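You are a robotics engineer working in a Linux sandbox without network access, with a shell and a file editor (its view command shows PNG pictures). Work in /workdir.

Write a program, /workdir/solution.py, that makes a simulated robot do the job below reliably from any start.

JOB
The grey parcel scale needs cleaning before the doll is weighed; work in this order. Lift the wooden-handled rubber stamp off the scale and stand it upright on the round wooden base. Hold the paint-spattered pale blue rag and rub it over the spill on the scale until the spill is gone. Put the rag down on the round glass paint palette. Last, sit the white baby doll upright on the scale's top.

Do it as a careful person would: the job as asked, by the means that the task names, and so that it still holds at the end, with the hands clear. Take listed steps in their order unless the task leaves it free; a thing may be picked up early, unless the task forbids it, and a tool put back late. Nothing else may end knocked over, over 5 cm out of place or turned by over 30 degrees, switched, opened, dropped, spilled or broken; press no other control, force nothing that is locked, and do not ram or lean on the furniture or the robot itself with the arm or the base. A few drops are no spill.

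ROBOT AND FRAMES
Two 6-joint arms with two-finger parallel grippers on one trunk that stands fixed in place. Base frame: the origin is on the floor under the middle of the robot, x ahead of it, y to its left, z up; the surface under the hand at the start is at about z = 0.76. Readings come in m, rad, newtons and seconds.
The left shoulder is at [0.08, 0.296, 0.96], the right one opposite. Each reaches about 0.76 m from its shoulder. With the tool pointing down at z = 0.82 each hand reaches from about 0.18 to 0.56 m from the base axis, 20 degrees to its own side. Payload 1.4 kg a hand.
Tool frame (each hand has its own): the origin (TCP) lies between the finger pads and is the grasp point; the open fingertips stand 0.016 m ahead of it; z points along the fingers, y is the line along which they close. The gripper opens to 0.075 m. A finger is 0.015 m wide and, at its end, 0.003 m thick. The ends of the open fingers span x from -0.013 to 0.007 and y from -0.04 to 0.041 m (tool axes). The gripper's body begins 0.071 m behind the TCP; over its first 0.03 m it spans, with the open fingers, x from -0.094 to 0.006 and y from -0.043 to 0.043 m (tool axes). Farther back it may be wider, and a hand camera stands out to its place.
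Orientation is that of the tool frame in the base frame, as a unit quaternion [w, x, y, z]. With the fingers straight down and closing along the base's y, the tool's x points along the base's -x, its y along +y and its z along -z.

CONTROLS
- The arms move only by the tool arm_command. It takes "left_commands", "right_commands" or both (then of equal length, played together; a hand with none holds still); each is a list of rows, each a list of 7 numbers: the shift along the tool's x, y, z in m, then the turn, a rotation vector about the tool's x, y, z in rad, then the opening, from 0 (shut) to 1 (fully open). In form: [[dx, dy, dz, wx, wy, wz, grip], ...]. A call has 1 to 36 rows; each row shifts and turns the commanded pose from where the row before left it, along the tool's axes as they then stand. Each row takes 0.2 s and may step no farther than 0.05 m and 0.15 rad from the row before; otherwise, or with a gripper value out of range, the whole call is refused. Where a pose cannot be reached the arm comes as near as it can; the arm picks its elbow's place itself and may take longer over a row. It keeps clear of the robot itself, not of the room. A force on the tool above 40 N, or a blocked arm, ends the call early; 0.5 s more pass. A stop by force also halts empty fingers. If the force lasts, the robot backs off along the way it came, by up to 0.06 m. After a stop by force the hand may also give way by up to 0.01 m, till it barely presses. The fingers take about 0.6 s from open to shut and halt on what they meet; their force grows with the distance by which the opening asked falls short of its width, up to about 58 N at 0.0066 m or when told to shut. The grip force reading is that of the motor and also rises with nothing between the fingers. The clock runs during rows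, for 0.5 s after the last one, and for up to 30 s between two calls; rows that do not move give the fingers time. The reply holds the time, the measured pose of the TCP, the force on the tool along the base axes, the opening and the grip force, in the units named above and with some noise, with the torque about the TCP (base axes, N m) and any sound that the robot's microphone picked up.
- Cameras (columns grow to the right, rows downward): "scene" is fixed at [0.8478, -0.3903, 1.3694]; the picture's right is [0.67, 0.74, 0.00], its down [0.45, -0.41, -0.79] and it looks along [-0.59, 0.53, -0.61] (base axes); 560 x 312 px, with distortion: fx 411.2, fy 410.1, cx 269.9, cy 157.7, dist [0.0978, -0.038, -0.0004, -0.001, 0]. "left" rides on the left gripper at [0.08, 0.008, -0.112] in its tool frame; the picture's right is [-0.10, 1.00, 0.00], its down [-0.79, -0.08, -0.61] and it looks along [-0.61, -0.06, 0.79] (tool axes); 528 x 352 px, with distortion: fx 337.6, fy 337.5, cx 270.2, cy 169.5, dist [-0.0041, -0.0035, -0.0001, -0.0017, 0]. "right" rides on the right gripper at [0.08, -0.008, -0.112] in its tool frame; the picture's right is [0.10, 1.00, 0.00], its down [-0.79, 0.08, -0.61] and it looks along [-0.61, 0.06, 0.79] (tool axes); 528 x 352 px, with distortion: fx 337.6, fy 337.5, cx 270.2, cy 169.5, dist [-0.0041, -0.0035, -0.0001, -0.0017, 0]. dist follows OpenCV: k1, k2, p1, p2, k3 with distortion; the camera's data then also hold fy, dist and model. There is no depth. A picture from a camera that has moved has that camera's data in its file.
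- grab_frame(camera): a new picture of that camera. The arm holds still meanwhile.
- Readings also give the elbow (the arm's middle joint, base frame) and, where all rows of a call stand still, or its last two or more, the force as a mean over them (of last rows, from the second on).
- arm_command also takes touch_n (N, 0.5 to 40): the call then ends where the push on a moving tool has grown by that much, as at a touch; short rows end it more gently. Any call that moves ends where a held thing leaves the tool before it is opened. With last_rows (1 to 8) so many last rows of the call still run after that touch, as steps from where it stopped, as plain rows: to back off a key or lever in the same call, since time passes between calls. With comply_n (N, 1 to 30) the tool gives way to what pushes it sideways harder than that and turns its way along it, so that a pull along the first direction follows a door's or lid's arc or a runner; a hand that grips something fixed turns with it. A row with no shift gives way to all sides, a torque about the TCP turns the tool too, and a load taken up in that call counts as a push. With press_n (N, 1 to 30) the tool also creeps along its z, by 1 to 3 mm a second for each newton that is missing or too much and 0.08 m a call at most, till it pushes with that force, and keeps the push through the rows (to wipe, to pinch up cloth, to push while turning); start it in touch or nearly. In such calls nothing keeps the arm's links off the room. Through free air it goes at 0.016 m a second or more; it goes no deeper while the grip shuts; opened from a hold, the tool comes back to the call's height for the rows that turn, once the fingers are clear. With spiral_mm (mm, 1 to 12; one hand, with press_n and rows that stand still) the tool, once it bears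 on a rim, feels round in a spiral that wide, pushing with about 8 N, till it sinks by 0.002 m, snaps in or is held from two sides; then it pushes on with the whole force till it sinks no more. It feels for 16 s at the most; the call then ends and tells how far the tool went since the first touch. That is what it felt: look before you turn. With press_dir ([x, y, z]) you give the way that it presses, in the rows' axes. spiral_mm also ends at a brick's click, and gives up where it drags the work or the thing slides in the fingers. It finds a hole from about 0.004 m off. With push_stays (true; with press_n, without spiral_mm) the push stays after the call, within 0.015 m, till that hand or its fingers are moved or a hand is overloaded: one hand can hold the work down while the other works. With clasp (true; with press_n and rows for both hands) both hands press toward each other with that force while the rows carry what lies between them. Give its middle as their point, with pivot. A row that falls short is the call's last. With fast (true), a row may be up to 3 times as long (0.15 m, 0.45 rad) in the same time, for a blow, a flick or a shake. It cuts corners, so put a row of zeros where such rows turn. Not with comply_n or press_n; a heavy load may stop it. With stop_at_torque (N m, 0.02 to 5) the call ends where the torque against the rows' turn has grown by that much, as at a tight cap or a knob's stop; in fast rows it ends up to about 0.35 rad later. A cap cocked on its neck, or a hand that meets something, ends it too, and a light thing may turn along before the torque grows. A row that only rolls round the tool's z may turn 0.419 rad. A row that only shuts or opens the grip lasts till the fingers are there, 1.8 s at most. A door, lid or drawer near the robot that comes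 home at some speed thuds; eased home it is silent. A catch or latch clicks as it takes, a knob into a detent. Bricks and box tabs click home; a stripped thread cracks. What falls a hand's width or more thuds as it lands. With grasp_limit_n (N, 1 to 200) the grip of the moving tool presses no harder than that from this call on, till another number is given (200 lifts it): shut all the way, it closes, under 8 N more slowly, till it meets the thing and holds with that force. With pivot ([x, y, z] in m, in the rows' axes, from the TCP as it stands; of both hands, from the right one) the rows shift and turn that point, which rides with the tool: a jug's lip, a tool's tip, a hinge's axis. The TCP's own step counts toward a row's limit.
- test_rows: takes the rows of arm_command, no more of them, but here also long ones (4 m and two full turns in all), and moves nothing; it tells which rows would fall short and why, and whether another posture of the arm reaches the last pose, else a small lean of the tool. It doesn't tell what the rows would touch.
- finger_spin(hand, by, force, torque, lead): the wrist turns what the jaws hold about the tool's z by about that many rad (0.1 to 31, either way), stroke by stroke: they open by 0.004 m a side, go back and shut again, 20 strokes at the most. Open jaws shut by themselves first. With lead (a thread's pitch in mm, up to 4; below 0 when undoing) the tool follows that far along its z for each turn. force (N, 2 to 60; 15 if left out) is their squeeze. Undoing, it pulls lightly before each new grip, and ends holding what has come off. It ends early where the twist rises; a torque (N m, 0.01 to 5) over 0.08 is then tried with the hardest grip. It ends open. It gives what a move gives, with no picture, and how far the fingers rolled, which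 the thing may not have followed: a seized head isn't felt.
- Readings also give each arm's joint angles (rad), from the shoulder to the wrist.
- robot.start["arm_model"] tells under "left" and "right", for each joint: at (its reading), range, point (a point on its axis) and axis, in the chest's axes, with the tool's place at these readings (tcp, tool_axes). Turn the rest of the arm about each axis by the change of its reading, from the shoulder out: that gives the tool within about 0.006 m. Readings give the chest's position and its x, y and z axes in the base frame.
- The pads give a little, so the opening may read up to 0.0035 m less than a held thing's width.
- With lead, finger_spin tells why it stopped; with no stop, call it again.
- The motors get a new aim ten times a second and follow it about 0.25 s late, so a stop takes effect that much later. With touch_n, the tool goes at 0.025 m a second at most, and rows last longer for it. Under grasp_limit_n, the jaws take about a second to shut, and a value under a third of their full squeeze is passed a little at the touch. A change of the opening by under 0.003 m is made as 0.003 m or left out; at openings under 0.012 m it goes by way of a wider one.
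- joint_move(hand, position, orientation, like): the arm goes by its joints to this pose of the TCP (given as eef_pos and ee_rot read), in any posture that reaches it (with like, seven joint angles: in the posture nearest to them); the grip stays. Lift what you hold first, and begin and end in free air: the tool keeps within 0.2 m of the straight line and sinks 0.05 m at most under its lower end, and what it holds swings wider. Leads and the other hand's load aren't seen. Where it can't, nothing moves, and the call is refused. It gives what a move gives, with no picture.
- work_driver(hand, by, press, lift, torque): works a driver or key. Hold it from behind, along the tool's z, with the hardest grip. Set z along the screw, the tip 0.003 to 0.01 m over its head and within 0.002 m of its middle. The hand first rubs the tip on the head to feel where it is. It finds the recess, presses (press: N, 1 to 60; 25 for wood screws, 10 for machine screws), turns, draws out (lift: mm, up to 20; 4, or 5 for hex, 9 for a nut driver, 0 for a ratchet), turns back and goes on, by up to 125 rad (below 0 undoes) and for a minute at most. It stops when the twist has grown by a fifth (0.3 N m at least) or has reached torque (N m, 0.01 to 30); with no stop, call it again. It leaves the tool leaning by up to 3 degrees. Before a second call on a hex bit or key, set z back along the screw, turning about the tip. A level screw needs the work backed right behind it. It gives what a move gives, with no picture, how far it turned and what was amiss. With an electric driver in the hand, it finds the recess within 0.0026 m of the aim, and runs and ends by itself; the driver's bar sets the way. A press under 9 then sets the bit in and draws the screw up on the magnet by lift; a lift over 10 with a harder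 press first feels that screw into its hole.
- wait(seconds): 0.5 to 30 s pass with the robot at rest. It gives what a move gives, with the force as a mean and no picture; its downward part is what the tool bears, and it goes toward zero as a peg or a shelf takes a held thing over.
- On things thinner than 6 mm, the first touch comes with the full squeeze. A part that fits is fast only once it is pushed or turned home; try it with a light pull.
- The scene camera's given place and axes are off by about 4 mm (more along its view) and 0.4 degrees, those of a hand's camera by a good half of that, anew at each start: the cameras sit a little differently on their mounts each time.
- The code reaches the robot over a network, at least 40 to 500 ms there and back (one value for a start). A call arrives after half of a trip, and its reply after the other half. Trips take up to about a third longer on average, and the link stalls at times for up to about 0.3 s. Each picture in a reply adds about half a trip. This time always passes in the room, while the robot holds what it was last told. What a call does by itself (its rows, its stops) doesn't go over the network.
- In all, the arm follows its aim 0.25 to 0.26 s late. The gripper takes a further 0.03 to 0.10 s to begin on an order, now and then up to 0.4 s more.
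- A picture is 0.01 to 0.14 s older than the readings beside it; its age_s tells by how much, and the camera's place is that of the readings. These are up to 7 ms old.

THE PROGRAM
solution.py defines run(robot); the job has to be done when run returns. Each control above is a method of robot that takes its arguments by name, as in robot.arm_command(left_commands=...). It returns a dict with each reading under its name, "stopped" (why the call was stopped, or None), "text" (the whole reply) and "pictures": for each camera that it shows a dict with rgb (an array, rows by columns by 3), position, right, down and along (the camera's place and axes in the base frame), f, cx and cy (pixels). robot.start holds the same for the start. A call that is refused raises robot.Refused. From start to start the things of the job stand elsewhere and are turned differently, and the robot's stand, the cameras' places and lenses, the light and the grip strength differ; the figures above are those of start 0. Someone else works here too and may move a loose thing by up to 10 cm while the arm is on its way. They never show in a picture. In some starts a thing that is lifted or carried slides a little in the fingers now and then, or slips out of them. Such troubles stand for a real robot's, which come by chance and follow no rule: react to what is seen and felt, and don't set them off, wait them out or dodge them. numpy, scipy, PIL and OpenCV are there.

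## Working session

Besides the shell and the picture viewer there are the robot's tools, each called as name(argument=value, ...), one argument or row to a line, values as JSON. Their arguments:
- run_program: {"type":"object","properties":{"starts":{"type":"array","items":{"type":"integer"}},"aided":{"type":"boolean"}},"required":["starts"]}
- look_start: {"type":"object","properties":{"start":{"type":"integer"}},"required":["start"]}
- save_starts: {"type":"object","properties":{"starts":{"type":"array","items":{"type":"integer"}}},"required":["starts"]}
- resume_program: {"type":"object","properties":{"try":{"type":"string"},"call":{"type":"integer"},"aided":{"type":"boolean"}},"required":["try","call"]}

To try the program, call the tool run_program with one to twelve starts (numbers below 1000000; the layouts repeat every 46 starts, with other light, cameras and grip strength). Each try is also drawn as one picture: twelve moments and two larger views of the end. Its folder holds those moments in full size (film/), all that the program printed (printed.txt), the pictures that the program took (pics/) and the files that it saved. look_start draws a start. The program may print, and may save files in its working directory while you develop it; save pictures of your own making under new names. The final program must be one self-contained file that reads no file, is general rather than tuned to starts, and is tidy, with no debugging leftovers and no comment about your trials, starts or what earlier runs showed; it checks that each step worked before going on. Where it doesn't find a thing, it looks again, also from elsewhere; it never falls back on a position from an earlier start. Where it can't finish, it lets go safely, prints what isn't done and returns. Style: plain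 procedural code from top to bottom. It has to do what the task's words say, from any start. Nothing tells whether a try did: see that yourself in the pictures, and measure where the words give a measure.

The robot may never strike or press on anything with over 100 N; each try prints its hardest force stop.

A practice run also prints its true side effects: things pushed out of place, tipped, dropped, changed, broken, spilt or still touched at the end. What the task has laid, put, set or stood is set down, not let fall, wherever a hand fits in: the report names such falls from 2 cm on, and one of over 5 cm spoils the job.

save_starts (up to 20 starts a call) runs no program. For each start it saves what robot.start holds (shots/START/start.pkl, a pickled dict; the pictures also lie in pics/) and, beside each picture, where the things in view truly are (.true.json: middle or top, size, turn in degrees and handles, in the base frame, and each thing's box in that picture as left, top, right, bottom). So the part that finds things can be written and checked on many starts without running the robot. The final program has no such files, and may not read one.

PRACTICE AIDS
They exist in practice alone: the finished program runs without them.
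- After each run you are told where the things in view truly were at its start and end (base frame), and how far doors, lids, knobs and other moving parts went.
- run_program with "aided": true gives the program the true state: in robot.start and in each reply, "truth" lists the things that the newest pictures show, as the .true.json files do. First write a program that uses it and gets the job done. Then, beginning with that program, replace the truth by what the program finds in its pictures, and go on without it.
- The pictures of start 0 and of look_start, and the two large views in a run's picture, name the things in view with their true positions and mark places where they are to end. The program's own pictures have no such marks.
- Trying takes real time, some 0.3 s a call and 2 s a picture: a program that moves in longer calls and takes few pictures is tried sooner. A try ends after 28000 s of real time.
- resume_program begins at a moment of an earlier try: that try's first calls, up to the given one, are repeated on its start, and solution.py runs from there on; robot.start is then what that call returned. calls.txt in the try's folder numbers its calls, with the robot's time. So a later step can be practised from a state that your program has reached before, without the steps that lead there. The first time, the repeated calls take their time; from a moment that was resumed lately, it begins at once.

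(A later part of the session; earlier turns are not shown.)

View /workdir/dev/m2.png

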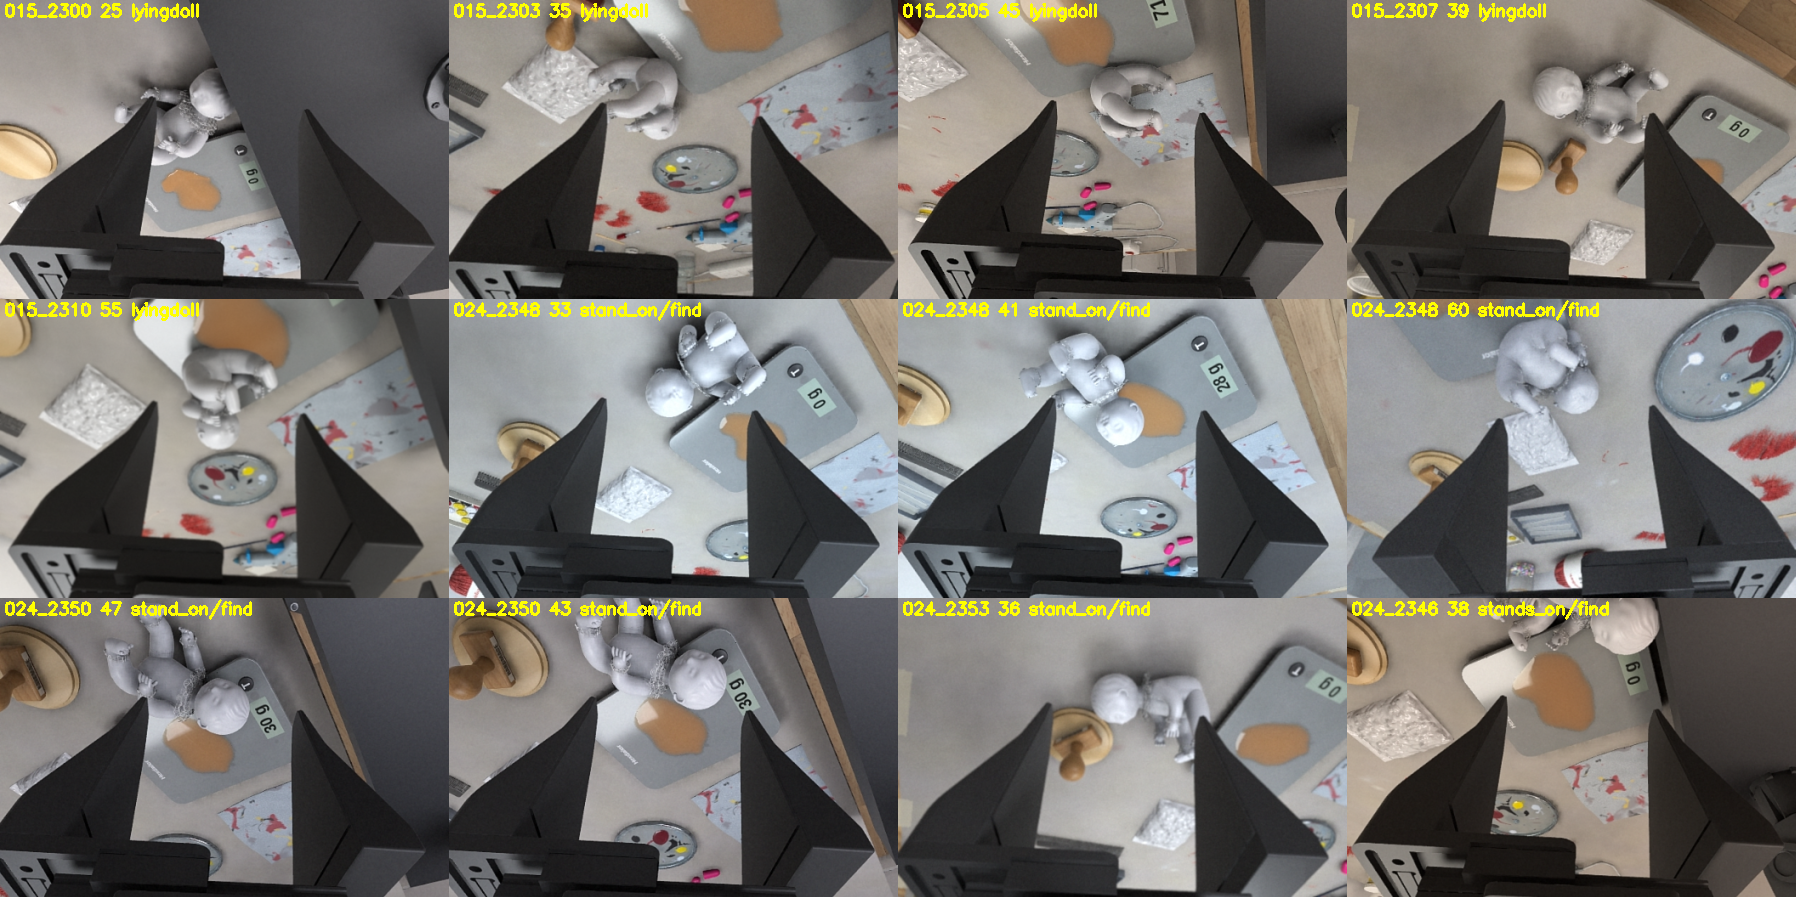

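```bash
cd /workdir/dev; wc -l a_head.py b_motion.py c_vision.py d_job.py z_log.py; cat a_head.py b_motion.py
```

```text
   71 a_head.py
  240 b_motion.py
  392 c_vision.py
  429 d_job.py
   79 z_log.py
 1211 total
"""Clean the parcel scale and sit the doll on it.

Order of work: stamp from the scale to the wooden base, wipe the spill with the rag,
rag to the palette, doll onto the scale.  Lengths are in metres, in the base frame.
A thing's place is (x, y, z, yaw): that of its top, or of the stamp's knob or the doll's head.
"""
import functools
import itertools

import cv2
import numpy as np
from scipy.optimize import least_squares
from scipy.spatial.transform import Rotation

UP = np.array([0.0, 0.0, 1.0])
HANDS = ("left", "right")

# The flat things.
TABLE = 0.76
TOPS = {"scale": TABLE + 0.018, "base": TABLE + 0.012, "palette": TABLE + 0.013, "rag": TABLE + 0.002}
RADII = {"scale": 0.085, "base": 0.049, "palette": 0.085, "rag": 0.099}
SYMMETRY = {"scale": 2 * np.pi, "rag": np.pi / 2}
SCALE_HALF = np.array([0.110, 0.085])
PAN = np.array([0.018, 0.0, 0.0])                     # middle of the weighing top, in the scale's axes
RUB_HALF = 0.058                                      # the fingers stay this near to that middle
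DISPLAY, BUTTON = (-0.085, 0.0), (-0.086, -0.054)

# The tall things are held by a ball: the stamp's knob, the doll's head.
FALLEN = "fallen doll"
BALLS = {"stamp": 0.0155, "doll": 0.0285, FALLEN: 0.0285}
STANDS = {"stamp": 0.061, "doll": 0.100, FALLEN: 0.032}       # the ball's middle over the surface
NECKS = {"stamp": 0.2, "doll": 0.35, FALLEN: 1.0}             # radii under that middle where the neck begins
GRIPS = {"stamp": (0.023, 0.039), "doll": (0.044, 0.070), FALLEN: (0.044, 0.070), "rag": (0.001, 0.011)}
# What hangs under the TCP when a thing is held, as rings: (radius, height).
LOADS = {"stamp": [(0.015, 0.012), (0.035, -0.04), (0.035, -0.061)],
         "doll": [(0.028, 0.015), (0.065, -0.04), (0.075, -0.1)],
         FALLEN: [(0.1, 0.03), (0.12, -0.04), (0.08, -0.11)],
         "rag": [(0.03, 0.0), (0.045, -0.06), (0.045, -0.125)]}

# Where an empty hand looks at a thing from: so far beside its usual place, so far short of it.
VIEWPOINTS = ((0.0, 0.0), (0.0, -0.06), (0.07, 0.06), (-0.07, 0.06))
# Where a hand with the stamp or the doll sees its target from: so far short of it, so far beside it.
OUTLOOKS = {"stamp": [(0.10, 0.13), (0.05, 0.12), (0.15, 0.17)], "doll": [(0.15, 0.09), (0.20, 0.12), (0.11, 0.07)]}

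# Vision.
CELL = 0.003                                          # of top views
FAINT_EDGE = 0.01
TRUST = {"scale": 60, "base": 8, "palette": 8, "rag": 2, "stamp": 12, "doll": 5, FALLEN: 5}
GOOD = {"scale": 0.7, "base": 0.82, "palette": 0.75, "rag": 0.55, "stamp": 0.92, "doll": 0.72, FALLEN: 0.72}
FAIR = {"scale": 0.56, "base": 0.62, "palette": 0.38, "rag": 0.45}      # will do where a part is hidden

# The robot.
TRAVEL_HEIGHT = 0.945                                 # the whole hand is higher than the doll here
SLAB_FRONT, SLAB_TOP = 0.16, 0.855                    # of the slab that carries the arms
PAD_X = -0.003                                        # the middle of the finger pads, along the tool's x
WRIST = np.array([-0.044, 0.0, -0.240])               # the wrist's pitch joint, in tool axes
REACH = 0.5                                           # from shoulder to wrist, short of a stretched arm
LEANS = np.radians([0, 8, 16, 22, 28, 34, 40, 46, 52, 58, -10, -20])
TWISTS = (0.0, 0.3, -0.3, 0.6, -0.6, 0.9, -0.9)       # of the hand against the arm's heading
MARGINS = (0.018, 0.003)                              # room wanted, room needed

robot = None
now = {}            # newest readings
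grip = {}           # opening last asked of each hand
held = {}           # what each hand holds
pivot = {}          # each arm's upright first axis
bias = {}           # each calibrated hand's true axes in its read axes, and its true place less the read one
tints = {}          # the table's colour in each camera's pictures
things = {}         # each thing's place when last seen
overview = {}       # each thing's place when last seen by the scene camera
crumpled = set()    # the rag, once it has been pinched


# ---------------------------------------------------------------- geometry

def turn(vector):
    return Rotation.from_rotvec(vector).as_matrix()


def flat(vector):
    return np.linalg.norm(np.asarray(vector)[..., :2], axis=-1)


def ramp(value, zero, one):
    return np.clip((value - zero) / (one - zero), 0.0, 1.0)


def at_height(point, z):
    return np.array([point[0], point[1], z])


def heading(angle):
    return np.array([np.cos(angle), np.sin(angle), 0.0])


def attitude(yaw, lean):
    """Tool axes: fingers down, then leaning toward the heading yaw."""
    return turn([0, 0, yaw]) @ turn([0, -lean, 0]) @ np.diag([-1.0, 1.0, -1.0])


def bearing(hand, point):
    """Heading of a point as seen from the arm's first axis."""
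    return np.arctan2(point[1] - pivot[hand][1], point[0] - pivot[hand][0])


def polar(hand, distance, angle, z):
    return at_height(pivot[hand] + distance * heading(angle), z)


def on_scale(points):
    """From the scale's axes to the base frame."""
    return things["scale"][:3] + points @ turn([0, 0, things["scale"][3]]).T


def floor(points):
    """Height of the surface under these points."""
    height = np.full(points.shape[:-1], TABLE)
    if "scale" in things:
        local = (points - things["scale"][:3]) @ turn([0, 0, things["scale"][3]])
        height = np.where((abs(local[..., :2]) < SCALE_HALF).all(-1), TOPS["scale"], height)
    if "base" in things:
        height = np.where(flat(points - things["base"][:3]) < RADII["base"], TOPS["base"], height)
    return height


def load_points(name):
    return np.array([at_height(radius * heading(k * np.pi / 6), z) for radius, z in LOADS[name] for k in range(12)])


# ---------------------------------------------------------------- moving the arms

def read_pose(hand):
    w, x, y, z = now[hand + "_ee_rot"]
    return np.array(now[hand + "_eef_pos"]), Rotation.from_quat([x, y, z, w]).as_matrix()


def pose(hand):
    """The tool's pose, freed of the error that its camera has shown."""
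    (point, axes), (spin, shift) = read_pose(hand), bias.get(hand, (np.eye(3), 0.0))
    return point + shift, axes @ spin


def as_read(hand, point, axes):
    spin, shift = bias.get(hand, (np.eye(3), 0.0))
    return point - shift, axes @ spin.T


def path(hand, start, end, step=0.03):
    """Poses from start to end, in an arc round the arm's first axis."""
    (p0, axes0), (p1, axes1) = start, end
    a0, a1 = bearing(hand, p0), bearing(hand, p1)
    r0, r1 = flat(p0 - pivot[hand]), flat(p1 - pivot[hand])
    twist = Rotation.from_matrix(axes0.T @ turn([0, 0, a0 - a1]) @ axes1).as_rotvec()
    length = np.linalg.norm([r1 - r0, (a1 - a0) * max(r0, r1), p1[2] - p0[2]])
    count = int(max(length / step, (np.linalg.norm(twist) + abs(a1 - a0)) / 0.13)) + 1
    return [(polar(hand, r0 + t * (r1 - r0), a0 + t * (a1 - a0), p0[2] + t * (p1[2] - p0[2])),
             turn([0, 0, t * (a1 - a0)]) @ axes0 @ turn(t * twist)) for t in np.arange(1, count + 1) / count]


def path_through(hand, stops, step=0.03):
    return [p for start, end in zip([pose(hand)] + stops, stops) for p in path(hand, start, end, step)]


def rows_through(hand, poses):
    poses = [as_read(hand, *p) for p in poses]
    rows = []
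    for (p0, axes0), (p1, axes1) in zip([read_pose(hand)] + poses, poses):
        spin = Rotation.from_matrix(axes0.T @ axes1).as_rotvec()
        rows.append([float(v) for v in (*axes0.T @ (p1 - p0), *spin, grip[hand])])
    return rows


def fills_grip(hand, name):
    """Whether the shut fingers stand as far apart as they do with this thing between them."""
    narrowest, widest = GRIPS[name]
    return narrowest < now[hand + "_opening"] < widest


def has_lost(hand):
    """Whether a thing has left the fingers; it is then noted as being under them."""
    if hand not in held or fills_grip(hand, held[hand]):
        return False
    name = held.pop(hand)
    things[name] = np.append(at_height(pose(hand)[0], things[name][2]), 0.0)
    return True


def play(hand, rows, **options):
    """Run rows.  Returns whether they ran to their end without anything leaving the fingers."""
    for first in range(0, len(rows), 36):
        if has_lost(hand):
            return False
        now.update(robot.arm_command(**{hand + "_commands": rows[first:first + 36]}, **options))
        stopped = now["stopped"]
        if stopped and hand in held:
            now.update(robot.wait(seconds=1.5))         # emptied fingers take this long to shut
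        if has_lost(hand) or stopped:
            return False
    return True


def move(hand, point, axes=None, step=0.03, within=None):
    """Move the tool; with `within`, make up for the soft joints till it is that near."""
    goal = (np.array(point[:3]), pose(hand)[1] if axes is None else axes)
    for _ in range(4):
        if not play(hand, rows_through(hand, path_through(hand, [goal], step))):
            return False
        if within is None or not within < np.linalg.norm(pose(hand)[0] - goal[0]) < 0.04:
            break
    return True


def nudge(hand, shift):
    """Shift the commanded pose by a small vector of the base frame."""
    return play(hand, [[float(v) for v in (*read_pose(hand)[1].T @ shift, 0, 0, 0, grip[hand])]])


def set_grip(hand, opening, **options):
    grip[hand] = opening
    play(hand, [[0, 0, 0, 0, 0, 0, opening]], **options)


def travel(hand, point, axes, within=None):
    """Go to a pose by way of the height at which the hand clears everything."""
    if pose(hand)[0][2] < TRAVEL_HEIGHT - 0.012:
        if not move(hand, at_height(pose(hand)[0], TRAVEL_HEIGHT), within=0.012):
            return False
    if point[2] < TRAVEL_HEIGHT - 0.012 and not move(hand, at_height(point, TRAVEL_HEIGHT), axes, step=0.04):
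        return False
    return move(hand, point, axes, step=0.04, within=within)


def park(hand):
    """Take the hand up and out to its own side."""
    side = 0.7 * np.sign(pivot[hand][1])
    point = polar(hand, 0.22, side, 0.98)
    return np.linalg.norm(pose(hand)[0] - point) < 0.03 or travel(hand, point, attitude(side, 0.0))


def feel_down(hand, lowest, force=6.0):
    """Lower the tool in small steps till it stands still and presses with `force`.

    Friction in the joints shows both as force and as short stalls, so both signs are needed.
    Returns whether the tool met something above `lowest`."""
    if not nudge(hand, -0.01 * UP):
        return False
    heights = [pose(hand)[0][2]]
    while heights[-1] > lowest and nudge(hand, -0.003 * UP):
        heights.append(pose(hand)[0][2])
        stalled = np.sum(np.array(heights) < heights[-1] + 0.0025) - 1
        push = now[hand + "_wrist_force"][2]
        if stalled >= force / 1.2 or (stalled >= 2 and push > force) or push > force + 8:
            return True
    return False


def level_fingers(hand):
    """Roll the open hand off the fingertip that it bears on, till the other one bears too."""
    last = 0.0
    for _ in range(6):
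        torque = read_pose(hand)[1][:, 0] @ now[hand + "_wrist_torque"]
        if abs(torque) < 0.15 or torque * last < 0:
            return
        play(hand, [[0, 0, 0.0007, 0.025 if torque > 0 else -0.025, 0, 0, grip[hand]]])
        last = torque


# ---------------------------------------------------------------- choosing how to hold the hand

def hand_points(opening):
    """Points on the outside of the gripper and its camera, in tool axes."""
    points = [(x, y, z) for x in (-0.094, -0.044, 0.006) for y in (-0.045, 0, 0.045) for z in (-0.071, -0.1)]
    points += [(x, y, z) for x in (0.06, 0.1) for y in (-0.03, 0, 0.03) for z in (-0.095, -0.135)]
    points += [(0.03, 0, -0.12), (-0.01, 0, -0.17), (0.0, 0, -0.24)]
    finger = [(0, 0.003, 0.016), (0, 0.008, -0.015), (0, 0.025, -0.05), (-0.05, 0.012, -0.035)]
    return np.array(points + [(x, side * (y + opening / 2), z) for x, y, z in finger for side in (-1, 1)])


def room(hand, name, poses):
    """Least room of a hand at work on one thing: to the slab, the other tall things and the end of its reach."""
    shape = hand_points(now[hand + "_opening"] if hand in held else 0.075)
    points = np.vstack([point + shape @ axes.T for point, axes in poses]
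                       + [point + load_points(name) for point, _ in poses if held.get(hand) in BALLS])
    wrists = np.array([point + axes @ WRIST - pivot[hand] for point, axes in (as_read(hand, *p) for p in poses)])
    gaps = [REACH - np.hypot(flat(wrists) - 0.02, wrists[:, 2]),
            np.maximum(points[:, 0] - SLAB_FRONT, points[:, 2] - SLAB_TOP)]
    for other in BALLS.keys() & things.keys() - {name}:
        ball, radius, foot = things[other][:3], BALLS[other], LOADS[other][-1][0]
        for wide, top in ((radius + 0.004, radius + 0.003), (foot, -0.03)):
            gaps.append(np.maximum(flat(points - ball) - wide, points[:, 2] - ball[2] - top))
    return np.concatenate(gaps).min()


def feasible(hand, poses):
    """Whether the arm, coming from above, gets to these poses."""
    angle = bearing(hand, poses[0][0])
    entry = (polar(hand, 0.3, angle, TRAVEL_HEIGHT), attitude(angle, 0.2))
    return "short" not in robot.test_rows(**{hand + "_commands": rows_through(hand, [entry] + poses)})["text"]


def suits(hand, name, poses, margin):
    return room(hand, name, poses) > margin and feasible(hand, poses)


def choose_axes(hand, name, points, leans=LEANS, back=0.0, margins=MARGINS):
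    """The first tool axes that suit these points and a spot `back` behind the first of them, or None."""
    for margin, lean, twist in itertools.product(margins, leans, TWISTS):
        axes = attitude(bearing(hand, points[0]) + twist, lean)
        if suits(hand, name, [(point, axes) for point in [points[0] - back * axes[:, 2], *points]], margin):
            return axes
    return None
```

```bash
cd /workdir/dev; cat c_vision.py
```

```text
# ---------------------------------------------------------------- pictures

def project(view, points):
    local = (points - view["eye"]) @ view["axes"]
    return local[..., :2] / np.maximum(local[..., 2:], 0.02) * view["focal"] + view["centre"]


def sample(image, pixels):
    """Image values at these pixels; zero outside the picture."""
    rows = pixels.reshape(-1, pixels.shape[-2], 2).astype(np.float32)
    values = [cv2.remap(image, rows[first:first + 30000], None, cv2.INTER_LINEAR)
              for first in range(0, len(rows), 30000)]
    return np.concatenate(values).reshape(pixels.shape[:-1] + image.shape[2:])


def grid(middle, half, step):
    """Points of a level square round `middle`; x grows with the first index, y with the second."""
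    offsets = np.arange(-round(half / step), round(half / step) + 1) * step
    return np.asarray(middle)[:3] + np.stack(np.meshgrid(offsets, offsets, [0.0], indexing="ij"), -1)[:, :, 0]


def tilted(view, tilt):
    """The view with its camera tipped about the TCP, by angles about the picture's level axes."""
    right = at_height(view["axes"][:, 0], 0.0)
    spin = turn((tilt[0] * right + tilt[1] * np.cross(UP, right)) / np.linalg.norm(right))
    return {**view, "axes": spin @ view["axes"], "eye": view["tcp"] + spin @ (view["eye"] - view["tcp"]),
            "tipped": spin @ view["tipped"]}


def hide(view, points):
    """Mark what lies behind the hull of these points as not in sight."""
    hull = cv2.convexHull(np.clip(project(view, points), -3000, 3000).astype(np.int32))
    cv2.fillConvexPoly(view["clear"], hull, 0.0)
    cv2.polylines(view["clear"], [hull], True, 0.0, 16)


def hide_gripper(view, hand):
    point, axes = pose(hand)
    gap = now[hand + "_opening"] / 2
    finger = np.array([(0.007, 0, 0.014), (0.007, 0.003, 0.014), (0.007, 0.007, -0.012), (0.007, 0.025, -0.05),
                       (0.007, 0.025, -0.07), (-0.012, 0, 0.012), (-0.08, 0, -0.07), (0.007, 0, -0.07)])
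    for side in (-1, 1):
        hide(view, point + (finger + (0, gap, 0)) * (1, side, 1) @ axes.T)
    body = np.array([(x, y, -0.068) for x in (-0.094, 0.007) for y in (-0.08, 0.08)])
    hide(view, point + body @ axes.T)
    if hand in held:
        hide(view, point + load_points(held[hand]))


def burnt_out(picture):
    return np.mean(picture["rgb"].min(2) >= 250)


def grab(camera):
    """A picture, or the least burnt out of several: the exposure differs from one to the next."""
    pictures = []
    while len(pictures) < 7 and all(burnt_out(picture) > 0.015 for picture in pictures):
        pictures.append(robot.grab_frame(camera=camera)["pictures"][camera])
    return min(pictures, key=burnt_out)


def look(camera):
    """Take a picture.  Its colours become (light, warmth, green) in logs, the table's being zero."""
    picture = grab(camera)
    focal = np.array([picture["f"], picture.get("fy", picture["f"])])
    centre = np.array([picture["cx"], picture["cy"]])
    lens = np.array([[focal[0], 0, centre[0]], [0, focal[1], centre[1]], [0, 0, 1]])
    distortion = np.array(picture.get("dist", [0.0] * 5))
    rgb = cv2.undistort(picture["rgb"].astype(np.float32), lens, distortion)
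    inside = cv2.undistort(np.ones(rgb.shape[:2], np.float32), lens, distortion) > 0.99
    left, _, right = np.linalg.svd(np.array([picture["right"], picture["down"], picture["along"]]).T)
    view = {"axes": left @ right, "eye": np.array(picture["position"]), "focal": focal, "centre": centre,
            "clear": inside.astype(np.float32), "tcp": np.array(picture["position"]), "tipped": np.eye(3),
            "hand": None}
    if camera in HANDS:
        (read_point, read_axes), (point, axes) = read_pose(camera), pose(camera)
        spin = axes @ read_axes.T
        view.update(axes=spin @ view["axes"], eye=point + spin @ (view["eye"] - read_point), tcp=point, hand=camera)
        hide_gripper(view, camera)
    logs = np.log(cv2.GaussianBlur(rgb, (0, 0), 0.8) + 3.0)
    colour = logs @ np.array([[1 / 3, 1, -0.5], [1 / 3, 0, 1], [1 / 3, -1, -0.5]], np.float32)
    tints.setdefault(camera, []).append(table_colour(colour[view["clear"] > 0]))
    view["colour"] = colour - np.float32([tints[camera][-1][0], *np.median(tints[camera], axis=0)[1:]])
    return view


def table_colour(colours):
    """The commonest colour among the lighter ones."""
    colours = colours[::7]
    middle = np.median(colours[colours[:, 0] > np.median(colours[:, 0])], axis=0)
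    for _ in range(5):
        weights = np.exp(-0.5 * (((colours - middle) / (0.25, 0.06, 0.06)) ** 2).sum(1)) + 1e-12
        middle = np.average(colours, axis=0, weights=weights)
    return middle


def slopes(colour, blur):
    smooth = cv2.GaussianBlur(colour, (0, 0), blur)
    return cv2.Sobel(smooth, -1, 1, 0) * (blur / 8), cv2.Sobel(smooth, -1, 0, 1) * (blur / 8)


def edges(colour, clear, blur):
    """Edge field: its length is near 1 on a clear edge, its angle twice that of the edge's normal."""
    across, down = slopes(colour, blur)
    around = np.ones((2 * round(1.2 * blur) + 1,) * 2)
    steepest = cv2.dilate((across ** 2 + down ** 2).sum(2), around)
    weight = (cv2.erode(clear, around) > 0.9) / (steepest + FAINT_EDGE ** 2)
    field = np.dstack([(across ** 2 - down ** 2).sum(2), 2 * (across * down).sum(2)]) * weight[..., None]
    return (field - 0.7 * cv2.GaussianBlur(field, (0, 0), 4 * blur)).astype(np.float32)


def doubled(directions):
    """Unit vectors at twice the angle of these."""
    a, b = directions[..., 0], directions[..., 1]
    return np.stack([a * a - b * b, 2 * a * b], -1) / (a * a + b * b + 1e-12)[..., None]


def likeness(name, colour):
    """How well colours suit a thing, from 0 to 1."""
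    light, warmth, green = np.moveaxis(colour, -1, 0)
    if name in ("doll", FALLEN):
        return ramp(abs(warmth + 0.07), 0.13, 0.06) * ramp(abs(green), 0.08, 0.04) * ramp(light, -2.0, -1.4)
    if name == "base":
        return ramp(warmth, 0.08, 0.18) * ramp(abs(green - 0.06), 0.2, 0.12) * ramp(light, -1.4, -0.9)
    wood = ramp(warmth, 0.2, 0.4) * ramp(abs(green - 0.07), 0.35, 0.2) * ramp(light, -3.2, -2.6)
    if name == "stamp":
        return wood
    if name == "scale":
        return np.maximum(wood, ramp(warmth, -0.01, -0.05) * ramp(light, -1.1, -0.7))
    return np.maximum(ramp(warmth, -0.03, -0.09) * ramp(light, -1.1, -0.7), ramp(abs(green), 0.15, 0.3))


# ---------------------------------------------------------------- finding things in a picture

def rounded_outline(half_x, half_y, corner, step, middle=(0.0, 0.0)):
    """Points round a level rectangle with round corners, and their outward normals."""
    points, normals = [], []
    for quarter, (depth, width) in enumerate([(half_x, half_y), (half_y, half_x)] * 2):
        spin, inner = turn([0, 0, quarter * np.pi / 2]), np.array([depth - corner, width - corner, 0])
        sides, bends = round(2 * inner[1] / step), round(corner * np.pi / 2 / step)
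        for k in range(sides):
            points.append(spin @ (depth, inner[1] * ((2 * k + 1) / sides - 1), 0))
            normals.append(spin[:, 0])
        for k in range(bends):
            normal = heading((k + 0.5) / bends * np.pi / 2)
            points.append(spin @ (inner + corner * normal))
            normals.append(spin @ normal)
    return np.stack([np.array(points) + (*middle, 0), np.array(normals)])


OUTLINES = {
    "scale": np.hstack([rounded_outline(*SCALE_HALF, 0.018, 0.008),
                        rounded_outline(0.012, 0.030, 0.0, 0.006, DISPLAY),
                        rounded_outline(0.009, 0.009, 0.009, 0.005, BUTTON)]),
    "base": rounded_outline(*[RADII["base"]] * 3, 0.006),
    "palette": rounded_outline(*[RADII["palette"]] * 3, 0.008),
    "rag": rounded_outline(*[RADII["rag"]] * 2, 0.0, 0.008),
}


def ball_outline(name, middles, eye):
    """Points round the visible rim of knobs or heads, their outward normals, and which are free of the neck."""
    rays = middles - eye
    distance = np.linalg.norm(rays, axis=-1, keepdims=True)
    first = np.cross(rays, UP) + (1e-6, 0, 0)
    first /= np.linalg.norm(first, axis=-1, keepdims=True)
    angles = np.linspace(0, 2 * np.pi, 40, endpoint=False)[:, None]
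    normals = np.cos(angles) * first[..., None, :] + np.sin(angles) * np.cross(rays / distance, first)[..., None, :]
    radius = BALLS[name] / np.sqrt(np.maximum(1 - (BALLS[name] / distance) ** 2, 0.1))
    return middles[..., None, :] + normals * radius[..., None], normals, normals[..., 2] > -NECKS[name]


def outline(name, place, eye):
    if name in BALLS:
        return ball_outline(name, place[:3], eye)
    points, normals = OUTLINES[name] @ turn([0, 0, place[3]]).T
    if name == "base" and eye is not None:      # on the near side, the outline is that of its foot
        points = points - np.outer(1 + normals @ at_height(eye - place[:3], 0) / flat(eye - place[:3]), 0.006 * UP)
    return points + place[:3], normals, np.ones(len(points), bool)


def peaks(scores, count, apart):
    """Indices of the highest scores that are some cells apart."""
    scores, found = scores.copy(), []
    for _ in range(count):
        row, column = np.unravel_index(scores.argmax(), scores.shape)
        found.append((row, column))
        cv2.circle(scores, (int(column), int(row)), apart, -1.0, -1)
    return found


@functools.cache
def template(name, yaw):
    """A flat thing from above, in cells: two layers for its outline and one for its colour."""
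    points, normals, _ = outline(name, np.array([0, 0, 0, yaw]), None)
    margin = int(flat(OUTLINES[name][0]).max() / CELL) + 6
    layers = np.zeros((2 * margin + 1, 2 * margin + 1, 3), np.float32)
    cells = np.round(points[:, 1::-1] / CELL).astype(np.int32) + margin
    layers[cells[:, 1], cells[:, 0], :2] = doubled(normals[:, 1::-1]) / len(points)
    inside = cv2.fillConvexPoly(np.zeros(layers.shape[:2]), cv2.convexHull(cells), 1.0)
    around = cv2.dilate(inside, cv2.getStructuringElement(cv2.MORPH_ELLIPSE, (11, 11))) - inside
    layers[..., 2] = 0.6 * inside / inside.sum() - 0.3 * around / around.sum()
    return layers


def flat_guesses(view, name, middle, half):
    """Scores and places (x, y, z, yaw) where a top view looks most like a flat thing."""
    margin = len(template(name, 0.0)) // 2
    cells = grid(at_height(middle, TOPS[name]), half + margin * CELL, CELL)
    pixels = project(view, cells)
    colour, clear = sample(cv2.blur(view["colour"], (3, 3)), pixels), sample(view["clear"], pixels)
    layers = np.dstack([1.5 * cv2.GaussianBlur(edges(colour, clear, 0.8), (0, 0), 0.9),
                        (likeness(name, colour) - 0.5) * clear]).astype(np.float32)
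    yaws = np.arange(0, SYMMETRY.get(name, 0.01), 0.08)
    scores = np.array([cv2.matchTemplate(layers, template(name, yaw), cv2.TM_CCORR) for yaw in yaws])
    if name == "scale":                         # its display more likely faces the robot
        scores += 0.02 * np.cos(yaws)[:, None, None] - 0.02
    best, turns, cells = scores.max(0), scores.argmax(0), cells[margin:-margin, margin:-margin]
    return [(best[at], np.append(cells[at], yaws[turns[at]])) for at in peaks(best, 3, margin // 2)]


def ball_guesses(view, name, middle, half):
    """Scores and places where the picture looks most like a knob or a head."""
    level = grid(at_height(middle, STANDS[name]), half, BALLS[name] / 7)
    level += floor(level)[..., None] * UP
    filled = likeness(name, view["colour"]) * view["clear"]
    guesses = []
    for lift in (-0.008, 0.0, 0.008) if view["hand"] else (0.0,):
        cells = level + lift * UP
        middles = project(view, cells)
        likely = sample(cv2.blur(filled, (15, 15)), middles) > 0.25
        if not likely.any():
            continue
        points, _, free = ball_outline(name, cells[likely], view["eye"])
        pixels = project(view, points)
        outward = pixels - middles[likely][:, None]
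        field = edges(view["colour"], view["clear"], max(1.0, np.percentile(flat(outward), 75) / 14))
        evidence = (sample(field, pixels) * doubled(outward)).sum(-1)
        scores = np.zeros(likely.shape)
        scores[likely] = (evidence * free).sum(-1) / free.sum(-1) * sample(filled, pixels - 0.3 * outward).mean(-1)
        guesses += [(scores[at], np.append(cells[at], 0.0)) for at in peaks(scores, 3, 7)]
    return guesses


def rim(view, name, place):
    """A thing's outline in the picture: pixels, their normals, and which of them count."""
    points, normals, free = outline(name, place, view["eye"])
    along = np.cross(normals, points - view["eye"] if name in BALLS else UP)
    pixels = project(view, points)
    tangents = project(view, points + 1e-3 * along) - pixels
    return pixels, tangents[:, ::-1] * (1, -1) / (flat(tangents)[:, None] + 1e-12), free


def leeway(view, name, place):
    """How many pixels a first guess of the outline may be off."""
    return 0.25 * BALLS.get(name, 0.028) * view["focal"][0] / np.linalg.norm(place[:3] - view["eye"])


def fit_outline(view, name, place, tilt=(0.0, 0.0), loose=0.002):
    """Pull a thing's outline onto the picture's edges, while the camera may tip by about `loose`.

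    Returns the thing's place and the camera's tilt."""
    state = np.array([*place, *tilt])
    usual = np.array([place[2], place[3], 0, 0])
    spread = np.array([0.005 + 0.2 * loose if view["hand"] else 0.001, 1.0, loose, loose])
    smooth = cv2.GaussianBlur(view["colour"], (0, 0), 0.8)
    span, steps = leeway(view, name, place), np.linspace(-1, 1, 41)
    for reach in (span, 0.6 * span, 0.35 * span, 0.25 * span):
        pixels, normals, free = rim(tilted(view, state[4:]), name, state[:4])
        lines = pixels[:, None] + max(reach, 2.0) * steps[:, None] * normals[:, None]
        change = sample(smooth, lines + normals[:, None]) - sample(smooth, lines - normals[:, None])
        pull = np.linalg.norm(change, axis=-1) * (1 - 0.5 * steps ** 2)
        targets = lines[np.arange(len(lines)), pull.argmax(1)]
        weights = ramp(pull.max(1), 0.0, 0.06) * free * (sample(view["clear"], lines).min(1) > 0.9)
        weights *= np.sqrt(TRUST[name] / len(weights))

        def misses(state):
            pixels = rim(tilted(view, state[4:]), name, state[:4])[0]
            off = ((pixels - targets) * normals).sum(1) / (0.4 + 0.08 * span)
            return np.append(weights * off / (1 + off ** 2) ** 0.25, (state[2:] - usual) / spread)

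        state = least_squares(misses, state, x_scale=0.01, max_nfev=8).x
    return state[:4], state[4:]


def rating(view, name, place):
    """From 0 to 1: how well the outline lies on edges and encloses the thing's colours."""
    pixels, normals, free = rim(view, name, place)
    seen = free & (sample(view["clear"], pixels) > 0.9)
    if seen.sum() < 0.25 * free.sum():
        return 0.0
    blur = max(1.0, leeway(view, name, place) / 5)
    sharp = (sample(edges(view["colour"], view["clear"], blur), pixels) * doubled(normals)).sum(-1)
    lines = pixels + np.multiply.outer((-0.7 * blur, 0, 0.7 * blur), normals)
    across, down = (sample(slope, lines) for slope in slopes(view["colour"], blur))
    square = ((across * normals[:, :1] + down * normals[:, 1:]) ** 2).sum(-1)
    askew = ((across * normals[:, 1:] - down * normals[:, :1]) ** 2).sum(-1)
    aligned = (square / (square + 4 * askew + 0.36 * FAINT_EDGE ** 2)).max(0)
    middle = project(view, place[:3])
    within = middle + np.multiply.outer((0.3, 0.6, 0.85), pixels - middle)
    clear = sample(view["clear"], within)
    filling = (likeness(name, sample(view["colour"], within)) * clear).sum() / (clear.sum() + 1)
    return (0.83 * (aligned - 0.4) + 0.8 * sharp)[seen].sum() / (seen.sum() + 0.05 * free.sum()) * ramp(filling, 0, 0.7)


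def overlaps(name, place):
    """Whether a flat thing at this place would lie on one that is surer to be told."""
    order = list(RADII)
    return name in RADII and any(flat(place - things[other]) < 0.75 * (RADII[name] + RADII[other])
                                 for other in order[:order.index(name)] if other in things)


def bare_glass(cells, colour):
    """Which cells of a top view show the palette itself."""
    if "palette" not in things:
        return np.zeros(cells.shape[:-1], bool)
    return (flat(cells - things["palette"][:3]) < RADII["palette"] + 0.012) & (colour[..., 1] < -0.05)


def locate_heap(view, middle):
    """The place of the crumpled rag close to `middle`, a patch full of folds with a few red spatters; or None."""
    cells = grid(at_height(middle, TABLE + 0.025), 0.15, CELL)
    pixels = project(view, cells)
    colour = sample(cv2.blur(view["colour"], (3, 3)), pixels)
    clear = (cv2.erode(sample(view["clear"], pixels), np.ones((5, 5))) > 0.9).astype(np.float32)
    across, down = slopes(colour, 0.8)
    glass = cv2.morphologyEx(bare_glass(cells, colour).astype(np.uint8), cv2.MORPH_CLOSE, np.ones((7, 7)))
    folds = ramp(np.sqrt((across ** 2 + down ** 2).sum(2)), 0.003, 0.008) * clear * (1 - 0.6 * glass)
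    red = ramp(cv2.blur((colour[..., 2] < -0.15) * clear, (35, 35)), 0, 0.004)
    scores = cv2.GaussianBlur(folds, (0, 0), 9) / np.maximum(cv2.GaussianBlur(clear, (0, 0), 9), 0.6)
    scores = scores * (0.7 + 0.3 * red) - 0.3 * (flat(cells - middle[:3]) / 0.1) ** 2
    best = peaks(scores, 1, 1)[0]
    return np.append(at_height(cells[best], TOPS["rag"]), 0.0) if scores[best] > 0.55 else None


def locate(view, name, middle, half=0.13, expected=True, needed=GOOD):
    """A thing's place as a picture shows it round `middle`, where it may be `expected`; or None.

    A camera that isn't calibrated yet may be tipped by several degrees; the view is put right."""
    unsure = view["hand"] is not None and view["hand"] not in bias
    leaning = held.get(view["hand"]) in BALLS
    loose = 0.08 if unsure else 0.06 if leaning else 0.01 if view["hand"] and name == "scale" else 0.002
    guess = ball_guesses if name in BALLS else flat_guesses
    guesses = [(score, place, (pitch, 0.0)) for pitch in (np.radians([-6, -3, 0, 3, 6]) if unsure else [0.0])
               for score, place in guess(tilted(view, (pitch, 0.0)), name, middle, half) if not overlaps(name, place)]
    if expected and name in BALLS:
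        guesses += [(score, place, (0.0, 0.0)) for score, place in guess(view, name, middle, 0.012)[::3]]
    guesses.sort(key=lambda g: -g[0] - 0.15 * expected * ramp(flat(g[1][:2] - middle[:2]), 0.04, 0.02))
    best, result = needed[name], None
    for score, place, tilt in guesses[:5]:
        place, tilt = fit_outline(view, name, place, tilt, loose)
        merit = (rating(tilted(view, tilt), name, place) + 0.5 * score
                 + 0.2 * expected * ramp(flat(place[:2] - middle[:2]), 0.04, 0.02))
        if merit > best:
            best, result = merit, (place, tilt)
    if result is None:
        return None
    view.update(tilted(view, result[1]))
    return result[0]


def spot(view, name, middle=None, half=0.13, beyond=0.0, needed=GOOD):
    """Look for a thing round `middle` or else round its last place; note where it is, if `beyond` that place."""
    place = locate(view, name, things[name] if middle is None else middle, half, middle is None, needed)
    if place is not None and (not beyond or flat(place - things[name]) > beyond):
        things[name] = place
    return place is not None


def body_heading(view, head):
    """The heading from the fallen doll's head to its body, which is white and full of shading."""
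    across, down = slopes(view["colour"], 1.5)
    shading = cv2.blur(ramp(np.sqrt((across ** 2 + down ** 2).sum(2)), 0.004, 0.015), (9, 9))
    angles = np.arange(72) * np.pi / 36
    rays = np.array([head + np.outer(np.linspace(0.035, 0.09, 12), heading(angle)) for angle in angles])
    scores = sample(likeness(FALLEN, view["colour"]) * shading * view["clear"], project(view, rays)).mean(1)
    return angles[(np.exp(8 * np.cos(angles - angles[:, None])) @ scores).argmax()]


def stains(view):
    """Points of the scale's top, in its own axes, that this picture shows stained."""
    cells = grid(PAN, 0.078, 0.0015)
    pixels = project(view, on_scale(cells))
    colour = sample(cv2.GaussianBlur(view["colour"], (0, 0), 1.0), pixels)
    seen = (sample(view["clear"], pixels) > 0.9) & (abs(cells[..., 1]) < 0.074)
    if not seen.any():
        return cells[seen]
    clean = np.percentile(colour[seen], 35, axis=0)
    over = colour - clean
    return cells[seen & (over[..., 1] > 0.07 + 0.3 * ramp(over[..., 0], 0.1, 0.4))]
```

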